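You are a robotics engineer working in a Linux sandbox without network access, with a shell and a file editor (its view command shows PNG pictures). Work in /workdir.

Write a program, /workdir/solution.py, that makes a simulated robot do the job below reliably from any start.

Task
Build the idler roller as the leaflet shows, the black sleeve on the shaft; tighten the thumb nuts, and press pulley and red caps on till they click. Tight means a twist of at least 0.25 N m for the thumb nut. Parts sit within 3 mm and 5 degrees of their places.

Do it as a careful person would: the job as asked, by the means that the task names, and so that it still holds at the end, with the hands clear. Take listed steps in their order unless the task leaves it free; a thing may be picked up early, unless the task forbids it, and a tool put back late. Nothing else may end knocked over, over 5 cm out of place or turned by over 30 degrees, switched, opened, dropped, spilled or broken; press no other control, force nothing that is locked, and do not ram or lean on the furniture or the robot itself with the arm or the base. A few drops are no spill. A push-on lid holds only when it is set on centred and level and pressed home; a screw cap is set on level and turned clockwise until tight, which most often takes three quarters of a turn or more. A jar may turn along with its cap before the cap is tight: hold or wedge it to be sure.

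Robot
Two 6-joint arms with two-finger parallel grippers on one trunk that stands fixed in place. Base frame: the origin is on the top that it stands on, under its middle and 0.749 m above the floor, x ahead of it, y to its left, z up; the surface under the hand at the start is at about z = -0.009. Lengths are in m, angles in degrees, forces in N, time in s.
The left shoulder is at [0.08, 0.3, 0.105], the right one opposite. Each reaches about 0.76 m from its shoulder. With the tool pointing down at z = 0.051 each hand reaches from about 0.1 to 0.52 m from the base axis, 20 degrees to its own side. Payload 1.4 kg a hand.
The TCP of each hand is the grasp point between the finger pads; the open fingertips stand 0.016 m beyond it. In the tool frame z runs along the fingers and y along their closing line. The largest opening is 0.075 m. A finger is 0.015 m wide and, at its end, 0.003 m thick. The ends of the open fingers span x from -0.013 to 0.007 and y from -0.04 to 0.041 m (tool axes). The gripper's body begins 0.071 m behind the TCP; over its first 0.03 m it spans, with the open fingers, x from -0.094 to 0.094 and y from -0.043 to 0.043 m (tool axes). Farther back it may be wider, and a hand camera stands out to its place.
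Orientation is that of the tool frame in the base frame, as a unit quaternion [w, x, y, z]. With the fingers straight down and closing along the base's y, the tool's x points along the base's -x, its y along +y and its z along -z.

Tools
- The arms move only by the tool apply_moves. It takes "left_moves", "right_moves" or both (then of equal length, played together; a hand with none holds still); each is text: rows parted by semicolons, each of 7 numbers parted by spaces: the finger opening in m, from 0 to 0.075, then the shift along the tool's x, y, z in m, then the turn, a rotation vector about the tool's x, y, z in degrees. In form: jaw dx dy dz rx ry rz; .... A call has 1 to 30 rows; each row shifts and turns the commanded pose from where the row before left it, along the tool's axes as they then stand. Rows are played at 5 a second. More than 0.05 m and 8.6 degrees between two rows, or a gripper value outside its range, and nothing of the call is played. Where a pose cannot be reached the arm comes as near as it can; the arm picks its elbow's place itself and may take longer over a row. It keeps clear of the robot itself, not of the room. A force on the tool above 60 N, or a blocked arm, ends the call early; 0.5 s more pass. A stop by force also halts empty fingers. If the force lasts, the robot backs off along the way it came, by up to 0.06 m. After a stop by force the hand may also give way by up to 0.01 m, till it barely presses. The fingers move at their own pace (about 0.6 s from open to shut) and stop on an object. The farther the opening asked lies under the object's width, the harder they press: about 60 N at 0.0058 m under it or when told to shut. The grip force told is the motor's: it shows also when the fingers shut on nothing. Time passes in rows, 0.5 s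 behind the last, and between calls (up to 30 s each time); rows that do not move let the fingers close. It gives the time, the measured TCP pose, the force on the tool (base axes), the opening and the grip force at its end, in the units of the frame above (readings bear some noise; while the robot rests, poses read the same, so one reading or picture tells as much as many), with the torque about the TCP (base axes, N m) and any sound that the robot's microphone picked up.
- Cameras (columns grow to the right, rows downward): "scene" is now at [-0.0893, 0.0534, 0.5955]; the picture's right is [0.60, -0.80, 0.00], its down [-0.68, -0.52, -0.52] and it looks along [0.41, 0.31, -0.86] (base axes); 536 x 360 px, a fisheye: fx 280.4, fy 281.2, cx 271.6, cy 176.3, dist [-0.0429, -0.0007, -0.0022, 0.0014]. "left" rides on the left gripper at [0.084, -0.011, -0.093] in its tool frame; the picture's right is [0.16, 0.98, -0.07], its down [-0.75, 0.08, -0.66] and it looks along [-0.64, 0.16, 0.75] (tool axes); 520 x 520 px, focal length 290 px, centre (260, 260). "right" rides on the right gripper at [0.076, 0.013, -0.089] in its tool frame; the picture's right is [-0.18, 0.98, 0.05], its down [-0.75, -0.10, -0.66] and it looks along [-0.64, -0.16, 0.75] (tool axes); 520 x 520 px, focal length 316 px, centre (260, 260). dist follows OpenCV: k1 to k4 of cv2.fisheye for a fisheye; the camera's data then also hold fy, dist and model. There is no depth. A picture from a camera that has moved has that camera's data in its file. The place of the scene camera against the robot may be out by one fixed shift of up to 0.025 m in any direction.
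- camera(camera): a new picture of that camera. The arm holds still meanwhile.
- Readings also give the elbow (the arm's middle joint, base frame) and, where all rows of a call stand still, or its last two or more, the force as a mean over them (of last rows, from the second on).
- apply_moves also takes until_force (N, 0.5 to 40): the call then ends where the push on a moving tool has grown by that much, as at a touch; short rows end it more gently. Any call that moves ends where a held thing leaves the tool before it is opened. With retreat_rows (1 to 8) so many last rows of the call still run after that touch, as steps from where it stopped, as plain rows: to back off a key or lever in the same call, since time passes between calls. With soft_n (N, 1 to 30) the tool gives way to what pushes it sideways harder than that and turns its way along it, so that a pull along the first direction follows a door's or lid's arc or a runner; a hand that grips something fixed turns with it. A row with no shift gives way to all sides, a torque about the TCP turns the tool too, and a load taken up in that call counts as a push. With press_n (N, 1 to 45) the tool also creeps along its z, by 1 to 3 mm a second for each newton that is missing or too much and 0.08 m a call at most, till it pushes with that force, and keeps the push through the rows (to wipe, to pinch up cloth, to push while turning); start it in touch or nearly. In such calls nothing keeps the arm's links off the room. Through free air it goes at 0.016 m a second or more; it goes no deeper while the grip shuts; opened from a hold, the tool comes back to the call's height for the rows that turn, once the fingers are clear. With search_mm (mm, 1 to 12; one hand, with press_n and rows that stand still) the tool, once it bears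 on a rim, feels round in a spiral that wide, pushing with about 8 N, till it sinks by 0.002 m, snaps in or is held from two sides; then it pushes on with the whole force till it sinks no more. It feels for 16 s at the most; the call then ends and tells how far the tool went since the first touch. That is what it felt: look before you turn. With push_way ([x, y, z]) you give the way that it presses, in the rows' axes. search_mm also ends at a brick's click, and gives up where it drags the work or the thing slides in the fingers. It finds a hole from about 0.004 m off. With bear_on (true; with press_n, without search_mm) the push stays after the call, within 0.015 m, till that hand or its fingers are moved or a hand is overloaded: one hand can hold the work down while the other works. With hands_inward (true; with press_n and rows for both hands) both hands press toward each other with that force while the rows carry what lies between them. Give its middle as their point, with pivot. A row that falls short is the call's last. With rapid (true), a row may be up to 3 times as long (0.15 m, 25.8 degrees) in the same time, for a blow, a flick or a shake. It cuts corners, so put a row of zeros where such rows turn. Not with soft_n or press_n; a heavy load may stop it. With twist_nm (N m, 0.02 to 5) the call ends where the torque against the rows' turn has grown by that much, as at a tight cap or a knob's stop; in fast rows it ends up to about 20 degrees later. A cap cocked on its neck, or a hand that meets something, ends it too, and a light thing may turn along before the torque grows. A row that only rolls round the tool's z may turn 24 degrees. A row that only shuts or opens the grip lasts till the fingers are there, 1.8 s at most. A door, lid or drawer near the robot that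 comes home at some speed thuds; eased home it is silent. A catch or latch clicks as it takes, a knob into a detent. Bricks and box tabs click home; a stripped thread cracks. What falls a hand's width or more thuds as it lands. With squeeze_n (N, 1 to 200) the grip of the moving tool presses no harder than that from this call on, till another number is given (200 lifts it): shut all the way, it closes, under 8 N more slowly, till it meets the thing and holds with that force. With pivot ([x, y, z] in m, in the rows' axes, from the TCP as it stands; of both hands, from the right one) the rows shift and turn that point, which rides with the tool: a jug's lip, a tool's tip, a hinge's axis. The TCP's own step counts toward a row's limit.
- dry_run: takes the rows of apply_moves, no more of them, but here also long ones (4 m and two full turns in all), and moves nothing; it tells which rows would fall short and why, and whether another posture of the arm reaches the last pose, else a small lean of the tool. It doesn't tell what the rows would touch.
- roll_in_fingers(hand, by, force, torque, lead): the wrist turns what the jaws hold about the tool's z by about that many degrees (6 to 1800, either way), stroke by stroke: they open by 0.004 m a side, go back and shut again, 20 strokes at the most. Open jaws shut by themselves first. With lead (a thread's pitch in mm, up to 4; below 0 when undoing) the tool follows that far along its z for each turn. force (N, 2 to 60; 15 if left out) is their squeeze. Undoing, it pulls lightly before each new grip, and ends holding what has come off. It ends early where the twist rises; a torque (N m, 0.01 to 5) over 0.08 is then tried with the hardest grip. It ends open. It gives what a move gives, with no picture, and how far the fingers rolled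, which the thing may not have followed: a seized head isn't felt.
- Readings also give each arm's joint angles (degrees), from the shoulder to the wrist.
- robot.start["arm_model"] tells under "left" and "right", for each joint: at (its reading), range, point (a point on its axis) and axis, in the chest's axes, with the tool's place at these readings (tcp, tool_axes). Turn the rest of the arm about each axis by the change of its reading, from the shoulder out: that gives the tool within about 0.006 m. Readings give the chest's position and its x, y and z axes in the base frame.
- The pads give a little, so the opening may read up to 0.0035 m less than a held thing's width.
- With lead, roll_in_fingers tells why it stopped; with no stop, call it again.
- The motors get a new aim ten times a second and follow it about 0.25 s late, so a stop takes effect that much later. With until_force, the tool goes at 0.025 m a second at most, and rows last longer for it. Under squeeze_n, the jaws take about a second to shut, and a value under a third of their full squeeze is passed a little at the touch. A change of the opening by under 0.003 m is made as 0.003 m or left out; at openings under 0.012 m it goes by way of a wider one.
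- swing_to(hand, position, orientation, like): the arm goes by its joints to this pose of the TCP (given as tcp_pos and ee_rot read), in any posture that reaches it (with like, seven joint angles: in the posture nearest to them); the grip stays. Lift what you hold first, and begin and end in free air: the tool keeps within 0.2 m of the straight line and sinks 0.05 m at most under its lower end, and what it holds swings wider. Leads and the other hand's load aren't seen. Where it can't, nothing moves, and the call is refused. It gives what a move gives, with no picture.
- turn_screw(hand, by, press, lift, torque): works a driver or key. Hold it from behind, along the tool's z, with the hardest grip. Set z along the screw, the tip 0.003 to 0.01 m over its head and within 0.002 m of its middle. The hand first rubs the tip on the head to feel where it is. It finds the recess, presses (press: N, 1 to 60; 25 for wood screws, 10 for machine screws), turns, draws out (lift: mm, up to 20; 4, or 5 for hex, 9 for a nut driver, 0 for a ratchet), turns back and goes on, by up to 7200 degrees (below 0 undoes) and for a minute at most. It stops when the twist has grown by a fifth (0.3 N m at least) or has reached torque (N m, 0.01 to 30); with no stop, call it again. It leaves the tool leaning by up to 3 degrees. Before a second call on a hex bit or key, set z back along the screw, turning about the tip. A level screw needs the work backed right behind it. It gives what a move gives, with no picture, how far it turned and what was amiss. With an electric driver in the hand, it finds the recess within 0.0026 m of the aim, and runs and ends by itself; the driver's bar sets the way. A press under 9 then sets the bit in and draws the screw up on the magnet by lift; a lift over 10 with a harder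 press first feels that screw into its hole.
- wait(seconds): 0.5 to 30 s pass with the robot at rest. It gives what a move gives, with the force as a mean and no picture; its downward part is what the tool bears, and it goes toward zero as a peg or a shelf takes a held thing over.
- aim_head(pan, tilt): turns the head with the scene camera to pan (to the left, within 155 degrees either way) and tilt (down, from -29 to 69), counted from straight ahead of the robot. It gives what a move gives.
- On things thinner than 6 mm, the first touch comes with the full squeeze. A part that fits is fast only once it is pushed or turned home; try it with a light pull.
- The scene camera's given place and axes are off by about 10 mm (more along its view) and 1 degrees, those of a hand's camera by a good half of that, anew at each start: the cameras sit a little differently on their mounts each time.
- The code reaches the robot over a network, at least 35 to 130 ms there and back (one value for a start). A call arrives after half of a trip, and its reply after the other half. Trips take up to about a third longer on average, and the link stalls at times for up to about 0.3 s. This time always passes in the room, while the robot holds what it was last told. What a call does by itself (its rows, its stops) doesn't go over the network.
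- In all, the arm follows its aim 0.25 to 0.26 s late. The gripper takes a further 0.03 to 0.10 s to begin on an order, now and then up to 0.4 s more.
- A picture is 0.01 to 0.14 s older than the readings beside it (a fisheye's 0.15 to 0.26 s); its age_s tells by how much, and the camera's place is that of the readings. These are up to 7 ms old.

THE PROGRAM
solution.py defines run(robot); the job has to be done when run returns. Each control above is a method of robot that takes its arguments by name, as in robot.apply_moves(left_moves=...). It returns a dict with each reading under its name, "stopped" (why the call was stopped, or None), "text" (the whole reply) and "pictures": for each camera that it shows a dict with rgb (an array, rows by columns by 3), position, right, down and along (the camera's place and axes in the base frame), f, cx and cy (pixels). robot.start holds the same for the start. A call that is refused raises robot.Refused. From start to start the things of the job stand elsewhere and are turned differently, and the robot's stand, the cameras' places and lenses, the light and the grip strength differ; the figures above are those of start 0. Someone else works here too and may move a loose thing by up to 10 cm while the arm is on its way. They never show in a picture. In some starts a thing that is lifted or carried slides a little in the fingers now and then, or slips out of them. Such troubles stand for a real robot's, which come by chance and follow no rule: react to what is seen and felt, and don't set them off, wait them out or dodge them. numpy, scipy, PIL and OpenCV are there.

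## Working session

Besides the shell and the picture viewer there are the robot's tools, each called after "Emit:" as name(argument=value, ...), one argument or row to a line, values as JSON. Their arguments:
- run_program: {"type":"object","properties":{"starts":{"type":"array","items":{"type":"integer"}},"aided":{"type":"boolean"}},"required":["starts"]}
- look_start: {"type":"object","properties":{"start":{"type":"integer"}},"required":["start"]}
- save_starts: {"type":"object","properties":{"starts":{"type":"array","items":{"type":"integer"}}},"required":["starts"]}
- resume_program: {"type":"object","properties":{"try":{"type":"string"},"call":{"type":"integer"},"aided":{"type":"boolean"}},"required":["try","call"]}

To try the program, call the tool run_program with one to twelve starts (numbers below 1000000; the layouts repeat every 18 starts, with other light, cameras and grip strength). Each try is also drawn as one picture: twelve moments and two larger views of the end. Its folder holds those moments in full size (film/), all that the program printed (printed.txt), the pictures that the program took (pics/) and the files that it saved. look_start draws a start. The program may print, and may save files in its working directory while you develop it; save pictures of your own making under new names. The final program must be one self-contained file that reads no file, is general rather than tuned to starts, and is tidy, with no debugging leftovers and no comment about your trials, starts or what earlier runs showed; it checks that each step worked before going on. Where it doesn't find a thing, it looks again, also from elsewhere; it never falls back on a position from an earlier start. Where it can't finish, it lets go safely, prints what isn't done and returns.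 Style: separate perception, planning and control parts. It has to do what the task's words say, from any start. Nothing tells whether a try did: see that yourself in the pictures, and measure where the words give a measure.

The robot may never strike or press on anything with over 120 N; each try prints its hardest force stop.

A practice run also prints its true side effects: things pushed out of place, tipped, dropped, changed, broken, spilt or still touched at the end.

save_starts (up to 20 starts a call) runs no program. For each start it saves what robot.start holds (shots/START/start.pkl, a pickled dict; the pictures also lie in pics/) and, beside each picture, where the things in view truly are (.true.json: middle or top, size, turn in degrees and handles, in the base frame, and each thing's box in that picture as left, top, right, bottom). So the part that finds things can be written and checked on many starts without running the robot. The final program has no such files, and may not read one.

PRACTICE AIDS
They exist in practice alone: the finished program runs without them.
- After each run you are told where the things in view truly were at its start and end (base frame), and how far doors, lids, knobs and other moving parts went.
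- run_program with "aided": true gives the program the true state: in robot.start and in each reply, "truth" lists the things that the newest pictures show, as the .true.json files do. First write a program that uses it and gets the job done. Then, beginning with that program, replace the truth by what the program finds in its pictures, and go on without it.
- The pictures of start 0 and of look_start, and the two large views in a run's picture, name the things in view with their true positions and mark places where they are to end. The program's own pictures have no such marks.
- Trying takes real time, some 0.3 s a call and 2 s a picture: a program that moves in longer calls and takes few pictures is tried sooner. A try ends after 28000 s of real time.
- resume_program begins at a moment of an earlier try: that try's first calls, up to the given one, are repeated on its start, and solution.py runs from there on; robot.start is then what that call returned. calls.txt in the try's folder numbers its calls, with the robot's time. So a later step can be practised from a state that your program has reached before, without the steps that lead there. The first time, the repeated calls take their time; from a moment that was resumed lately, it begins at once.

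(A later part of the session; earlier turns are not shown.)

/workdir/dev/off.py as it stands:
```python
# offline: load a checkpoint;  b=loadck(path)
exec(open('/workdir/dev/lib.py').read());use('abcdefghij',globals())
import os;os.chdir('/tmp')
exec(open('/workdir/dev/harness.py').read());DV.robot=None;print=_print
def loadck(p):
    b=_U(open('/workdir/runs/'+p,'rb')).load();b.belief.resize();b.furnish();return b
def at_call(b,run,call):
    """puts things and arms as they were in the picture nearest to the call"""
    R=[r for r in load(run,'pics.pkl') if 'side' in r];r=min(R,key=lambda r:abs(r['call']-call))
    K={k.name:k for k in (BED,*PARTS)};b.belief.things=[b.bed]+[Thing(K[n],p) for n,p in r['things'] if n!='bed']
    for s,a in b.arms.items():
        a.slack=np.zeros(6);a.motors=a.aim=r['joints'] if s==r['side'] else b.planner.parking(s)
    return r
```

```bash
cd /workdir && ls && wc -l src/* && cat src/a_* src/c_*
```

```text
build.py
dev
mont.py
pics
runs
sheet.py
shots
solution.py
src
src_v1
start0
v
   174 src/a_geometry.py
   205 src/b_solids.py
   168 src/c_parts.py
   447 src/d_vision.py
   286 src/e_belief.py
   308 src/f_planning.py
   251 src/g_control.py
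   236 src/h_scene.py
   242 src/i_handling.py
   347 src/j_job.py
  2664 total
"""Builds the idler roller with two arms, guided by the hand cameras.

Lengths are in mm and angles in degrees; poses are 4 x 4 matrices in the base frame.
The file has five parts: models, perception, planning, control and the job.
"""
import contextlib
import functools
import itertools
import re
from collections.abc import Callable
from dataclasses import dataclass

import cv2
import numpy as np
from numpy.lib.stride_tricks import sliding_window_view
from scipy.linalg import block_diag
from scipy.spatial.distance import cdist
from scipy.spatial.transform import Rotation

cv2.setNumThreads(1)


class Trouble(Exception):
    """A step did not work."""


class NoWay(Trouble):
    """An arm cannot get to where it should go, and has not set out."""


# ======================================================================================
# Models: geometry
# ======================================================================================

X, Y, Z = np.eye(3)


def norm(v):
    return np.linalg.norm(v, axis=-1)


def unit(v):
    v = np.asarray(v, float)
    return v / np.maximum(norm(v), 1e-12)[..., None]


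def rot(vector):
    """Rotation matrix of a rotation vector."""
    return cv2.Rodrigues(np.radians(np.asarray(vector, float)))[0]


def rotvec(matrix):
    return Rotation.from_matrix(matrix[:3, :3]).as_rotvec(degrees=True)


def pose(position=(0, 0, 0), matrix=np.eye(3)):
    result = np.eye(4)
    result[:3, :3], result[:3, 3] = matrix, position
    return result


def turn(vector):
    return pose(matrix=rot(vector))


def inv(frame):
    return pose(-frame[:3, :3].T @ frame[:3, 3], frame[:3, :3].T)


def apply(frame, points):
    return np.asarray(points, float) @ frame[:3, :3].T + frame[:3, 3]


def shifted(frame, shift):
    return pose(frame[:3, 3] + shift, frame[:3, :3])


def turned(frame, vector, about=None):
    """The frame turned by a rotation vector of the base frame, about a point or itself."""
    about = frame[:3, 3] if about is None else np.asarray(about)
    return pose(about, rot(vector)) @ shifted(frame, -about)


def swing(a, b):
    """The smallest rotation vector that takes direction a to direction b."""
    axis = np.cross(a, b)
    return unit(axis) * np.degrees(np.arctan2(norm(axis), np.dot(a, b)))


def angle(a, b):
    return np.degrees(np.arccos(np.clip(unit(a) @ unit(b), -1, 1)))


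def bearing(v):
    return np.degrees(np.arctan2(v[1], v[0]))


def heading(yaw):
    return rot(Z * yaw)[:, 0]


def gap(a, b):
    """Distance and angle between two poses."""
    cosine = (np.sum(a[:3, :3] * b[:3, :3]) - 1) / 2
    return norm(a[:3, 3] - b[:3, 3]), np.degrees(np.arccos(np.clip(cosine, -1, 1)))


def way_in(frame, shift):
    """Poses on a straight way that begins this shift away from the frame and ends at it."""
    return [shifted(frame, shift * share) for share in (1, 0.3, 0)]


def line(a, b, step, turn_step=6.0):
    """Poses on the straight way from a (left out) to b."""
    shift, vector = b[:3, 3] - a[:3, 3], rotvec(b @ inv(a))
    count = max(1, int(np.ceil(max(norm(shift) / step, norm(vector) / turn_step))))
    return [shifted(turned(a, vector * k / count), shift * k / count) for k in range(1, count + 1)]


# ======================================================================================
# Models: the arms
# ======================================================================================

SIDES = {"left": 1, "right": -1}
OPPOSITE = {"left": "right", "right": "left"}
DOWN = np.diag([-1.0, 1.0, -1.0])
JOINT_LOW = np.array([-148, -88, -88, -178, -88, -118.0])
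JOINT_HIGH = np.array([148, 118, 85, -2, 88, 118.0])
JOINT_AXES = (Z, Y, Y, Y, X, Z)
LINKS = ((0, 0, 0), (20, 0, 0), (0, 0, 264), (245, 0, 60), (0, 0, -74), (0, 0, 0))
WRIST_TO_TOOL = pose((-44, 0, -166.3), DOWN)


def arm_base(side):
    return np.array([60.0, 300.0 * SIDES[side], 105.0])


def link_frames(side, joints):
    frames, frame = [], pose(arm_base(side))
    for link, axis, value in zip(LINKS, JOINT_AXES, joints):
        frame = frame @ pose(link, rot(axis * value))
        frames.append(frame)
    return frames


def forward(side, joints):
    return link_frames(side, joints)[-1] @ WRIST_TO_TOOL


def jacobian(side, joints, point):
    """Shift of a point on the hand, and turn of the hand, for a degree of each joint."""
    frames = link_frames(side, joints)
    axes = np.array([frame[:3, :3] @ axis for frame, axis in zip(frames, JOINT_AXES)])
    levers = point - np.array([frame[:3, 3] for frame in frames])
    return np.hstack([np.radians(np.cross(axes, levers)), axes]).T


def inverse(side, tools):
    """Joint angles for a tool pose, or an array of poses; not a number where out of reach."""
    x, y, z = np.moveaxis((tools @ inv(WRIST_TO_TOOL))[..., :3, 3] - arm_base(side), -1, 0)
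    yaw = np.arctan2(y, x)
    a, b, c = np.moveaxis(tools[..., :3, :3] @ DOWN, (-2, -1), (0, 1))
    a, b = np.cos(yaw) * a + np.sin(yaw) * b, np.cos(yaw) * b - np.sin(yaw) * a
    pitch, lean, roll = np.arctan2(a[2], c[2]), np.arcsin(np.clip(-b[2], -1, 1)), np.arctan2(b[0], b[1])
    out = np.hypot(x, y) - LINKS[1][0] - LINKS[4][2] * np.sin(pitch)
    up = z - LINKS[4][2] * np.cos(pitch)
    upper, fore, span = norm(LINKS[2]), norm(LINKS[3]), np.hypot(out, up)
    span = np.where((span > 50) & (span < upper + fore), span, np.nan)
    shoulder = np.arctan2(out, up) - np.arccos((upper**2 + span**2 - fore**2) / (2 * upper * span))
    elbow = (np.pi - np.arccos((upper**2 + fore**2 - span**2) / (2 * upper * fore))
             - np.arctan2(LINKS[3][0], LINKS[3][2]))
    return np.degrees(np.stack([yaw, shoulder, elbow, pitch - shoulder - elbow, lean, roll], -1))


# ======================================================================================
# Models: the hand and the parts, at their nominal size
# ======================================================================================

TIP = 15.0
FINGER_RAILS = np.array([
    [(7.0, 0.0, TIP), (8.7, 0.9, -11.2), (8.2, 3.6, -51.7), (6.2, 5.3, -63.6)],
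    [(7.0, 2.8, TIP), (6.8, 7.8, -11.2), (7.3, 25.1, -51.7), (6.5, 26.0, -63.6)],
    [(-5.1, 1.2, TIP), (-26.2, 4.7, -9.0), (-49.6, 12.4, -35.0), (-79.1, 21.0, -63.0)],
    [(-5.1, 0.0, TIP), (-26.2, 0.7, -9.0), (-49.6, 2.4, -35.0), (-79.1, 6.0, -63.0)]])

PEDESTAL_X, STUD_Y, AXIS_Z, STUD_TOP = 56.8, 28.0, 35.3, 59.8
SHELL_HALF, SHAFT_HALF, HEAD, SLEEVE_HALF, PULLEY_HALF = 15.2, 83.0, 5.0, 40.0, 8.1
EAR, ARCH, NIPPLE_TOP, NUT_HEIGHT, RED_HEIGHT = 11.6, 17.4, 25.1, 20.0, 12.6
TRAY_FLOOR, TRAY_RIM = 4.0, 14.0
LEAFLET_SIZE = (210.0, 96.0, 265.0)     # half width, half depth, height


@functools.lru_cache(maxsize=64)
def hand_shape(side, opening):
    half, way = opening / 2, SIDES[side]
    fingers = [Finger((FINGER_RAILS + half * Y) * [1, sign, 1]) for sign in (1, -1)]
    plate = Prism(rectangle(-31, 6.6, way * (half - 35.6), way * (half + 23.6)), -69.8, -63.6)
    shape = Shape(fingers + [plate, Prism(rectangle(-80, -8, -47, 47), -110, -72, spacing=20)])
    x, _, z = shape.points.T
    shape.weights *= ((x > -11) | (z > -40)) * (z > -71) * np.where(shape.sharp & (z < -55), 0.4, 1)
    return shape


def mirrored(profile):
    return profile + [(radius, -z) for radius, z in reversed(profile)]


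def bed_solids():
    solids = [Prism(rectangle(-99.8, 99.8, -47.8, 47.8), 2.0, 8.7, spacing=4)]
    pedestal = ([(-38.7, 9.3), (38.7, 9.3), (38.7, AXIS_Z)] + arc((0, AXIS_Z), 11.3, 0, -180)
                + [(-38.7, AXIS_Z)])
    for x in (-PEDESTAL_X, PEDESTAL_X):
        solids.append(Prism(pedestal, x - 11.8, x + 11.8, ALONG_X, spacing=2.5))
        solids += [Lathe(rectangle(0, 2.4, AXIS_Z, STUD_TOP), pose((x, y, 0)), facets=20)
                   for y in (-STUD_Y, STUD_Y)]
    return solids


def cap_solids():
    body = ([(38.7, 0.3), (38.7, EAR)] + arc((0, 0), ARCH, 42, 138, 10)
            + [(-38.7, EAR), (-38.7, 0.3)] + arc((0, 0), 11.4, 178.5, 1.5, 12))
    nipple = [(0, ARCH - 0.2), (2.7, ARCH - 0.2), (2.7, 24.5), (2.1, NIPPLE_TOP), (0, NIPPLE_TOP)]
    holes = [Mouth(3.25, pose((0, y, EAR - 0.25))) for y in (-STUD_Y, STUD_Y)]
    return [Prism(body, -11.8, 11.8, ALONG_X), Lathe(nipple, facets=20)] + holes


def tray_shape(length, width):
    a, b = length / 2, width / 2
    rims = [(-a, a, -b, 3 - b), (-a, a, b - 3, b), (-a, 3 - a, -b, b), (a - 3, a, -b, b)]
    return Shape([Box(-a, a, -b, b, -10, TRAY_FLOOR)] + [Box(*rim, -10, TRAY_RIM) for rim in rims])


def grasps(contact, closing, approach, width, depths, tilts, aside=0.0, awkward=0):
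    """Ways to hold a part: (contact point, tool pose from that point, width, awkwardness).

    The fingertips stand a depth beyond the contact, which lies aside along the tool's x.
    """
    axes = np.array([np.cross(closing, approach), closing, approach]).T
    return [(np.array(contact, float), pose(matrix=axes @ rot(Y * tilt)) @ pose((-aside, 0, depth - TIP)),
             width, awkward + rank + (tilt / 60)**2) for tilt in tilts for rank, depth in enumerate(depths)]


SPINS = [turn(Z * spin) for spin in range(0, 360, 10)]
HALF_TURN = [np.eye(4), turn(Z * 180)]
SPINS_AND_FLIPS = SPINS + [turn(X * 180) @ spin for spin in SPINS]
TILTS = range(-50, 51, 10)


@dataclass(eq=False)
class Kind:
    """A kind of part. Its rests are the turns it can lie in, the usual ones first."""

    name: str
    colour: str
    solids: list
    symmetries: list
    rests: list
    holds: list = ()
    count: int = 1
    usual: int = 1
    leans: tuple = (15, 15, 15)     # by how much it may lean as it is let go, and still settle in each rest
    support: float = 0.6            # least share of its contour that shows as edges
    size_doubt: float = 0.005       # share by which its apparent size misleads about its distance

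    def resize(self, scale):
        self.shape = shape = Shape(self.solids, scale)
        inner = np.random.default_rng(0).uniform(shape.low, shape.high, (1500, 3))
        self.core = inner[shape.distance(inner) < -0.8][:40]
        self.grasps = np.array([pose(contact * scale) @ tool for contact, tool, _, _ in self.holds])
        self.widths = np.array([width * scale for _, _, width, _ in self.holds])
        self.awkward = np.array([awkward for _, _, _, awkward in self.holds])
        return self

    @property
    def round(self):
        return len(self.symmetries) >= len(SPINS)

    def lying(self, rest, yaw, floor):
        """The pose of the part as it lies on a floor point."""
        matrix = rot(Z * yaw) @ rot(rest)
        points = self.shape.points @ matrix.T
        return pose(floor - np.r_[(matrix @ self.shape.middle)[:2], points[:, 2].min()], matrix)

    def reversed(self, frame):
        """The part end for end, or a shell turned over."""
        return frame @ pose(self.shape.middle, rot((Z if self is SHELL else X) * 180)) @ pose(-self.shape.middle)

    def nearest(self, frame, other):
        """Of the poses that look the same as frame, the one turned most like other."""
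        same = frame @ np.array(self.symmetries)
        best = same[np.argmax(np.sum(same[:, :3, :3] * other[:3, :3], (1, 2)))]
        if self.round:
            return pose(best[:3, 3], rot(swing(other[:3, 2], best[:3, 2])) @ other[:3, :3])
        return best


BED = Kind("bed", "green", bed_solids(), HALF_TURN, [X * 0], support=0.45, size_doubt=0.0015)
SHELL = Kind(
    "shell", "bronze",
    [Lathe(mirrored([(7.4, SHELL_HALF), (14.1, SHELL_HALF), (14.85, 14.45), (14.85, 13.3),
                     (14.1, 12.6), (11.0, 12.6)]), half=True)],
    [np.eye(4), turn(Y * 180)], [X * 90, X * -90, X * 0],
    grasps((0, 9, 0), Z, Y, 30.4, (5, 3), TILTS) + grasps((0, 11, 0), Z, -Y, 30.4, (6,), TILTS)
    + grasps((0, 2, 0), X, -Y, 22.0, (1.7,), (0,), aside=-1)
    + [hold for x in (-11, 11) for hold in grasps((x, 2.5, 0), Z, Y, 30.4, (2.5,), (-20, 0, 20), aside=1, awkward=6)]
    + [hold for y in (-1, 1) for way in (X, -X)
       for hold in grasps((0, 2, 14), way, unit([0, y, -1]), 29.5, (3,), (-5, 5), awkward=8)],
    count=4, usual=2, leans=(40, 105, 12), support=0.52)
SHAFT = Kind(
    "shaft", "grey",
    [Lathe([(0, -SHAFT_HALF), (10.2, -SHAFT_HALF), (10.9, 0.7 - SHAFT_HALF), (10.9, 4.3 - SHAFT_HALF),
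            (10.2, HEAD - SHAFT_HALF), (6.95, HEAD - SHAFT_HALF), (6.95, SHAFT_HALF - 1.2),
            (5.8, SHAFT_HALF), (0, SHAFT_HALF)], spacing=3)],
    SPINS, [X * 90], [hold for way in (Y, -Y) for hold in grasps((0, 0, -3), way, X, 14.0, (6,), TILTS)],
    support=0.45, size_doubt=0.03)
SLEEVE = Kind(
    "sleeve", "grey", [Lathe(mirrored([(7.2, SLEEVE_HALF), (11.6, SLEEVE_HALF), (11.8, 39.8)]), spacing=2.5)],
    SPINS_AND_FLIPS, [X * 90, X * 0],
    grasps((0, 0, 0), Y, X, 24.0, (6,), TILTS, aside=1) + grasps((0, 0, -20), Y, X, 24.0, (6,), TILTS, aside=1, awkward=3))
PULLEY = Kind(
    "pulley", "yellow",
    [Lathe(mirrored([(7.3, 7.3), (8.1, PULLEY_HALF), (19.8, PULLEY_HALF), (20, 7.9), (20, 6),
                     (15.3, 1.4)]), facets=56)],
    SPINS, [X * 90, X * 0], [hold for way in (Y, -Y) for hold in grasps((0, 0, 0), way, X, 40.0, (8, 4), TILTS, aside=-1)])
CAP = Kind(
    "bearing cap", "green", cap_solids(), HALF_TURN, [X * 0, Y * 90],
    grasps((0, -30, 6), X, -Z, 24.0, (4, 2), TILTS), count=2, size_doubt=0.003)
NUT = Kind(
    "thumb nut", "grey",
    [Lathe([(3.3, 0), (7.3, 0), (7.3, 10.5), (12.45, 11.1), (12.45, 19.2), (11.7, NUT_HEIGHT),
            (3.3, NUT_HEIGHT)])],
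    SPINS, [X * 0, X * 90, X * 180],
    grasps((0, 0, 15.5), Y, -Z, 24.5, (4,), TILTS) + grasps((0, 0, 13), Y, Z, 24.5, (2,), (-40, 40)),
    count=4, size_doubt=0.03)
RED_CAP = Kind(
    "red cap", "red", [Lathe([(0, 0), (7, 0), (7, 9.9), (5, RED_HEIGHT), (0, RED_HEIGHT)], facets=32)],
    SPINS, [X * 0, X * 90, X * 180],
    grasps((0, 0, 6.5), Y, -Z, 14.0, (3.5, 2), TILTS) + grasps((0, 0, 5), Y, Z, 14.0, (2,), (-40, 40)),
    count=2, support=0.7, size_doubt=0.01)
PARTS = (SHELL, SHAFT, SLEEVE, PULLEY, CAP, NUT, RED_CAP)
```

```bash
cd /workdir && cat src/f_* && cat /tmp/t11.py
```

```text
# ======================================================================================
# Planning
# ======================================================================================

BODY_BALLS = np.array([(-84, y, -84, 28) for y in (-33, 0, 33)]
                      + [(x, y, -84, 28) for x in (-56, -28, -4) for y in (-33, 33)]
                      + [(x, y, -95, 24) for x in (15, 45, 78) for y in (-14, 14)]
                      + [(-44, 0, -128, 40), (-44, 0, -166, 44)], float)
POLE_RADIUS, ARMS_APART, BODY_MARGIN, LOOK_HEIGHT = 60.0, 20.0, 6.0, 45.0
WIDE_OPEN, GAP_TO_TAKE, GAP_TO_LEAVE, GAP_TO_PUSH = 75.0, 11.0, 8.0, 4.0
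LIGHT_PUSH, HARDEST_PUSH = 10, 51
EASY_TILT = 33.0  # of a hand that is down at the table
RESERVE = 4.0   # of reach and room, kept for a part that comes to sit a little off in the fingers
STOPOVER_COST, MOST_STOPOVERS = 4.0, 2
PARKED = np.array([0, -10, 22, -12, 0, 0.0])


@functools.lru_cache(maxsize=None)
def hand_balls(opening):
    """Centres and radii of balls that stand for the hand; those on the fingers are mere points."""
    heights = TIP - np.r_[0:30:2.5, 30:79:8]
    finger = np.array([[np.interp(z, rail[::-1, 2], rail[::-1, k]) for k in range(3)] + [0]
                       for rail in [*FINGER_RAILS, *(FINGER_RAILS[:2] + FINGER_RAILS[:1:-1]) / 2] for z in heights])
    finger[:, 1] += opening / 2
    return np.vstack([finger, finger * [1, -1, 1, 1], BODY_BALLS])


def arm_balls(side, joints):
    shoulder, elbow, wrist = (frame[:3, 3] for frame in link_frames(side, joints)[1:4])
    links = ((wrist, elbow), (elbow, shoulder), (shoulder, arm_base(side) * [1, 1, 0]))
    return np.array([[*(a + (b - a) * share), 45] for a, b in links for share in (0, 0.2, 0.4, 0.6, 0.8)])


def joint_margin(joints):
    return np.nan_to_num(np.minimum(joints - JOINT_LOW, JOINT_HIGH - joints).min(-1), nan=-90)


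def joint_path(waypoints, pace=1.0):
    """Joint angles in steps of about a row, from the first waypoint (left out) through the others."""
    path = []
    for a, b in zip(waypoints, waypoints[1:]):
        count = max(1, int(np.ceil(norm((b - a) / [4.5, 5, 6, 7, 7, 7]) / pace)))
        path += [a + (b - a) * k / count for k in range(1, count + 1)]
    return path


def eased(kind, frames, grasp, lean):
    """A part's resting poses, each leaning by up to so much where that lets the hand stand more upright."""
    result = []
    for frame in frames:
        along = (frame @ grasp)[:3, 2]
        frame = turned(frame, unit(np.cross(along, -Z)) * np.clip(angle(along, -Z) - EASY_TILT, 0, lean), apply(frame, kind.shape.middle))
        result.append(shifted(frame, -Z * (frame[2, 3] + (kind.shape.points @ frame[2, :3]).min())))
    return np.array(result)


@dataclass
class Errand:
    """A part is to be held at these poses in turn; the wish rates the hand's poses at the last one."""

    stations: list
    sides: tuple = tuple(SIDES)
    wish: Callable = lambda tools: 0


@dataclass
class Leg:
    """Which hand takes which thing how, and where it lays it down if it cannot run the errand itself."""

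    thing: Thing
    side: str
    grasp: np.ndarray
    width: float
    stopover: Errand | None


class Planner:
    """Chooses hand poses and ways that keep clear of everything known."""

    def __init__(self, belief, arms):
        self.belief, self.arms = belief, arms
        self.furniture = []     # (shape, pose over the table) of what never moves
        self.parkings = {}

    def furnish(self, furniture):
        self.furniture = furniture
        self.parkings = {side: self.parking(side) for side in SIDES}

    def fixed_solids(self):
        return [(shape, shifted(frame, Z * self.belief.table)) for shape, frame in self.furniture]

    def room(self, balls, ignored=()):
        """The distance of each ball from all that stands on the table, where that is small."""
        points, radii = balls[..., :3], balls[..., 3]
        distance = norm(points[..., :2]) - POLE_RADIUS
        for shape, frame in [thing.solid for thing in self.belief.things if thing not in ignored] + self.fixed_solids():
            local = apply(inv(frame), points)
            near = norm(local - np.clip(local, shape.low, shape.high)) < radii + 30
            if near.any():
                distance[near] = np.minimum(distance[near], shape.distance(local[near]))
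        return distance - radii

    def placed(self, side, joints, balls):
        """Balls that ride on the hand, followed by those of the arm, in the base frame."""
        return np.vstack([np.c_[apply(self.belief.tool(side, joints), balls[:, :3]), balls[:, 3]],
                          arm_balls(side, joints + self.belief.values[side, "offsets"])])

    def clearance(self, side, joints, opening, held={}, ignored=(), others=None):
        """Least distance from anything else, for each of a list of joint angles.

        The other arm counts where it stands, or else at each of the joint angles in others.
        """
        balls = hand_balls(round(opening))
        for thing, grip in held.items():
            points = thing.kind.shape.points
            points = apply(grip.pose, points[::len(points) // 50 + 1])
            balls = np.vstack([balls, np.c_[points, np.zeros(len(points))]])
        balls = np.array([self.placed(side, each, balls)[:-7] for each in joints])
        distance = np.minimum(self.room(balls, [*held, *ignored]) - BODY_MARGIN * (balls[..., 3] > 0),
                              balls[..., 2] - balls[..., 3] - self.belief.table)
        other = self.arms[OPPOSITE[side]]
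        hand = np.vstack([hand_balls(round(other.width))[:-len(BODY_BALLS):5] + [0, 0, 0, 6], BODY_BALLS])
        for each in [other.joints] if others is None else others:
            theirs = self.placed(other.side, each, hand)
            apart = (cdist(balls[..., :3].reshape(-1, 3), theirs[:, :3]) - theirs[:, 3]).min(1)
            distance = np.minimum(distance, apart.reshape(distance.shape) - balls[..., 3] - ARMS_APART)
        return distance.min(1)

    def strain(self, side, tools, reserve=RESERVE):
        """How awkward each hand pose is for the arm; infinite where it cannot be reached."""
        joints = self.belief.rough_joints(side, tools)
        margin = joint_margin(joints)
        body = tools[..., :3, :3] @ BODY_BALLS[:, :3].T + tools[..., :3, 3:]
        from_base = np.linalg.norm(body[..., :2, :] - arm_base(side)[:2, None], axis=-2).min(-1)
        strain = ((np.maximum(12 - margin, 0) / 5)**2 + (np.maximum(170 - from_base, 0) / 25)**2
                  + (np.maximum(-45 - joints[..., 2], 0) / 8)**2 + (joints[..., 5] / 200)**2
                  + 6 * (1 + tools[..., 2, 2]))
        above = (body[..., 2, :] - BODY_BALLS[:, 3]).min(-1) - self.belief.table
        spare = np.min([margin, (from_base - 105) / 3, (joints[..., 2] + 69) / 2, above + 2], 0)
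        return np.where(spare > reserve, strain, np.inf)

    def choose(self, side, ways, opening, ignored=(), extra=0, others=(), tries=60, reserve=RESERVE):
        """The cost and index of the best of some ways, each a row of hand poses.

        The other arm counts at each of the joint angles in others, or else as parked.
        """
        others = others or [self.parkings[OPPOSITE[side]]]
        costs, best = self.strain(side, np.array(ways), reserve).mean(1) + extra, (np.inf, None)
        for index in np.argsort(costs)[:tries]:
            if costs[index] >= best[0]:
                break
            joints = [self.belief.joints(side, tool) for tool in ways[index]]
            clearance = self.clearance(side, joints, opening, ignored=ignored, others=others).min()
            if clearance > reserve - 5:
                best = min(best, (costs[index] + max(4 - clearance, 0)**2 / 4, index), key=lambda each: each[0])
        return best

    def reach(self, side, thing, errand, grasp, opening, reserve=RESERVE):
        """The cost of an errand by this grasp, and the best of the turns that leave the thing looking the same."""
        if side not in errand.sides:
            return np.inf, None
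        turns = np.array(thing.kind.symmetries)
        ways = np.array(errand.stations) @ turns[:, None] @ grasp
        cost, index = self.choose(side, ways, opening, [thing], errand.wish(ways[:, -1]), tries=16, reserve=reserve)
        return cost, None if index is None else turns[index]

    def stopovers(self, kind, holds):
        """Where a part can lie on the free table between the arms.

        Returns the poses, the strain of taking it from there by each hold, and for each
        hold the pose in which to let it go and the strain of that.
        """
        def least_strain(side, frames, grasp, width):
            balls, tools = hand_balls(round(width + GAP_TO_TAKE)), frames @ grasp
            clear = (tools[:, 2, :3] @ balls[:, :3].T + tools[:, 2, 3:] - balls[:, 3]).min(1) > 0
            strains = np.full((len(floors), len(frames)), np.inf)
            strains[:, clear] = self.strain(side, floors[:, None] @ tools[clear])
            return floors @ frames[strains.argmin(1)], strains.min(1) + 5 * (rank >= kind.usual)

        spots = np.array([(x, y, self.belief.table) for x in range(120, 481, 30) for y in range(-150, 151, 30)])
        room = self.room(np.c_[spots + Z * 5, np.full(len(spots), kind.shape.radius + 20)])
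        remote = norm((spots[:, :2] - [200, 0]) * [0.4, 1]) - 4 * np.minimum(room, 25) + 1000 * (room < 0)
        floors = np.array([pose(spot, rot(Z * yaw)) for spot in spots[np.argsort(remote)[:12]] for yaw in range(0, 360, 20)])
        rows = []
        for rank, (rest, lean) in enumerate(zip(kind.rests, kind.leans)):
            lying = kind.lying(rest, 0, np.zeros(3)) @ np.array(kind.symmetries)
            _, taking = zip(*(least_strain(side, lying, grasp, width) for side, grasp, width in holds))
            leaning, leaving = zip(*(least_strain(side, eased(kind, lying, grasp, lean), grasp, width) for side, grasp, width in holds))
            rows.append((floors @ lying[0], *(np.stack(columns, 1) for columns in (taking, leaning, leaving))))
        return [np.concatenate(column) for column in zip(*rows)]

    def first_leg(self, things, errand, stopover_cost):
        """How the cheapest way, if there is any, begins to run an errand with one of these like things."""
        kind = things[0].kind
        holds = [(side, grasp, width) for side in SIDES for grasp, width in zip(kind.grasps, kind.widths)]
        awkward = np.tile(kind.awkward, len(SIDES))

        def holding(thing, frame, hold):
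            side, grasp, width = holds[hold]
            frame = shifted(frame, Z * max(0, self.belief.table - apply(frame, kind.shape.points)[:, 2].min()))
            return self.reach(side, thing, Errand(way_in(frame, Z * LOOK_HEIGHT)), grasp, width + GAP_TO_TAKE)

        ending = awkward + [self.reach(side, things[0], errand, grasp, width + GAP_TO_LEAVE)[0] for side, grasp, width in holds]
        starting = np.array([[holding(thing, thing.pose, hold)[0] for hold in range(len(holds))] for thing in things])
        lying, taking, leaning, leaving = self.stopovers(kind, holds)
        for _ in range(300):
            to_go = ending
            for _ in range(MOST_STOPOVERS):
                onward = taking + to_go
                through = awkward + leaving + stopover_cost + onward.min(1, keepdims=True)
                to_go = np.minimum(ending, through.min(0))
            which, hold = np.unravel_index(np.argmin(starting + to_go), starting.shape)
            if not np.isfinite(starting[which, hold] + to_go[hold]):
                break
            thing, stop, direct = things[which], through[:, hold].argmin(), ending[hold] <= to_go[hold]
            if not direct and holding(thing, leaning[stop, hold], hold)[1] is None:
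                leaving[stop, hold] = np.inf
            elif not direct and holding(thing, lying[stop], onward[stop].argmin())[1] is None:
                taking[stop, onward[stop].argmin()] = np.inf
            else:
                thing.pose = thing.pose @ holding(thing, thing.pose, hold)[1]
                return Leg(thing, *holds[hold], None if direct else Errand(way_in(leaning[stop, hold], Z * 25)))
        return None

    def view(self, side, mount, point, distance, yaw=0, pitch=15):
        """A hand pose whose camera sees the point in front of the fingers; yaw is from the arm's own."""
        outward = bearing(point - arm_base(side))
        tools, extra = [], []
        for tilt, spin, ahead, share in itertools.product(range(0, 61, 5), range(-100, 101, 20), (22, 30), (1, 0.85, 1.2)):
            seen = mount[:3, 3] + rot(Y * -ahead) @ Z * distance * share
            tools.append(pose(point, rot(Z * outward) @ rot(Y * -tilt) @ rot(Z * spin) @ DOWN) @ pose(-seen))
            extra.append(((tilt - pitch) / 15)**2 + ((spin - yaw) / 30)**2 + (ahead > 22) + (share != 1))
        low = np.array(tools)[:, 2, 3] < point[2] + 0.25 * distance
        _, index = self.choose(side, [way_in(tool, Z * -20) for tool in tools], WIDE_OPEN, extra=np.where(low, np.inf, extra))
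        return None if index is None else tools[index]

    def pushing(self, side, point, way, force, opening, others, run_up):
        """A hand pose whose fingertips come to stand just before a face at this point, and can push it along a way."""
        corners = np.array([(x, y * (opening / 2 + 1), TIP) for x in (-5, 7) for y in (-1, 1)])
        tools = []
        for rise, yaw in itertools.product(range(15, 90, 5), range(0, 360, 10)):
            along = heading(bearing(way) + yaw) * np.cos(np.radians(rise)) - Z * np.sin(np.radians(rise))
            if angle(along, way) > (35 if way[2] < -0.5 else 70):
                continue
            for roll in range(0, 360, 180 if opening else 20):
                closing = rot(along * roll) @ unit(np.cross(way, along))
                axes = np.array([np.cross(closing, along), closing, along]).T
                ahead = corners @ axes.T @ way
                foremost = axes @ np.average(corners, 0, np.exp(ahead / 2))
                tools.append(pose(point - foremost - way * (ahead.max() - foremost @ way + GAP_TO_PUSH), axes))
        tools = np.array(tools)
        tools, extra = tools[np.isfinite(self.strain(side, tools))], []
        for tool, joints in zip(tools, self.belief.rough_joints(side, tools)):
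            torques = force * way @ self.belief.levers(side, joints, point)
            give = torques / STIFFNESS
            extra.append(4 * np.radians(give) @ torques - 6 * tool[2, 2] if joint_margin(joints + give) > 2 else np.inf)
        ways = [[shifted(tool, Z * 5 - (20 + run_up) * way), shifted(tool, -(8 + run_up) * way), tool] for tool in tools]
        index = self.choose(side, ways, opening, extra=np.array(extra), others=others, tries=1000)[1] if ways else None
        return None if index is None else tools[index]

    def stroke(self, side, frames, grasp):
        """The longest row of turns, clockwise, through which a hand can spin a thing at each of these poses."""
        spins = bearing(frames[0][:3, 3] - arm_base(side)) - bearing(-(frames[0] @ grasp)[:3, 0]) + np.arange(112, -113, -8)
        turns = np.array([turn(Z * spin) for spin in spins])
        able = self.strain(side, np.array(frames) @ turns[:, None] @ grasp).max(1) < 8
        rows = [list(row) for can, row in itertools.groupby(range(len(spins)), lambda index: able[index]) if can]
        return turns[max(rows, key=len, default=[])]

    def parking(self, side):
        """Joint angles at which the arm stands folded, as far out of the other's way as it can freely swing."""
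        sweep = [PARKED + [SIDES[side] * yaw, 0, 0, 0, 0, 0] for yaw in range(0, 61, 10)]
        free = np.minimum.accumulate(np.minimum(self.clearance(side, sweep, WIDE_OPEN, others=()), 25))
        return sweep[np.flatnonzero(free == free[0])[-1]]

    def route(self, arm, goal, margin=20.0):
        """A joint path to the goal angles."""
        start, opening = arm.joints, max(arm.width, arm.opening)
        at_start, at_goal = self.clearance(arm.side, [start, goal], opening, arm.held)
        if at_goal < -2 or joint_margin(goal) < 0:
            raise NoWay(f"the {arm.side} arm has no room where it should go")

        def shortfall(vias):
            path = joint_path([start, *vias, goal], 0.4)
            gone = np.cumsum(norm(np.diff([forward(arm.side, each)[:3, 3] for each in [start, *path]], axis=0)))
            wanted = np.minimum(np.minimum(at_start - 2 + 0.1 * gone, at_goal - 2 + 0.1 * (gone[-1] - gone)), margin)
            return np.max(wanted - self.clearance(arm.side, path, opening, arm.held))

        def ways():
            yield []
            for lift in (4, 8, 13, 20, 30):
                yield [each - [0, lift, 0, 0, 0, 0] for each in (start, goal)]
            random = np.random.default_rng(0)
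            for _ in range(40):
                a, b = (each - [0, random.uniform(0, 20), random.uniform(-3, 8), 0, 0, 0] for each in (start, goal))
                drawn_in = random.uniform(0, 1) * np.array([0, 1, 1, 1, 1, 0])
                yield [a, a + (PARKED - a) * drawn_in, b + (PARKED - b) * drawn_in, b]

        tried = []
        for vias in ways():
            tried.append((shortfall(vias), vias))
            if tried[-1][0] <= 0:
                break
        worst, vias = min(tried, key=lambda each: each[0])
        if worst > 10:
            raise NoWay(f"no free way for the {arm.side} arm")
        return joint_path([start, *vias, goal])


exec(open('/workdir/dev/off.py').read())
import glob
def ck(s,i):
    f=sorted(glob.glob('/workdir/runs/049_start%d/ck*'%s));return loadck(f[min(i,len(f)-1)][14:])
def desc(l): return l and (l.side[0],[i for i,g in enumerate(l.thing.kind.grasps) if np.allclose(g,l.grasp)][0],l.stopover and l.stopover.stations[-1][:3,3].round().tolist())
b=ck(10,1);t0=time.time();print('10',desc(b.planner.first_leg(b.belief.loose([SHELL]),Errand([b.bed.pose@p for p in way_in(b.place(-PEDESTAL_X,0,AXIS_Z,HOLLOW_UP),Z*30)]),4)),time.time()-t0)
b=ck(16,9);print('16',desc(b.planner.first_leg(b.belief.loose([CAP]),Errand([b.bed.pose@p for p in way_in(b.place(-PEDESTAL_X,0,AXIS_Z),Z*45)]),4)))
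for s in (1,2,3,4,6,9,12,14,16,17):
    b=ck(s,3);P=b.planner;sh=b.belief.all(SHAFT)[0];b.belief.mount(sh,b.on_axis(SHAFT_FORWARD));sl=b.belief.all(SLEEVE)[0];b.belief.things.remove(sl)
    pl=[b.on_axis(135),b.on_axis(115,10),b.on_axis(56,10),b.on_axis(0,10),b.on_axis(0)];E=Errand([b.bed.pose@p for p in pl],('right',),lambda t:b.camera_outward(t)+10*(t[:,:3,2]@b.bed.pose[:3,0])**2)
    C=[P.reach('right',sl,E,g,30) for g in SLEEVE.grasps];k=int(np.argmin([c[0] for c in C]+SLEEVE.awkward))
    others=[b.belief.joints('right',p@C[k][1]@SLEEVE.grasps[k]) for p in E.stations];t0=time.time();out=[]
    for F,o in ((LIGHT_PUSH,others),(HARDEST_PUSH,others[:1])):
        T=P.pushing('left',apply(sh.pose,Z*-SHAFT_HALF*b.belief.scale),b.bed.pose[:3,0],F,0,o,22 if F<20 else 3);out.append(None if T is None else (inv(b.bed.pose)@T)[:3,2].round(2))
        b.belief.things=[t for t in b.belief.things if t.kind is not PULLEY]
    print(s,k,*out,round(time.time()-t0,1))
```

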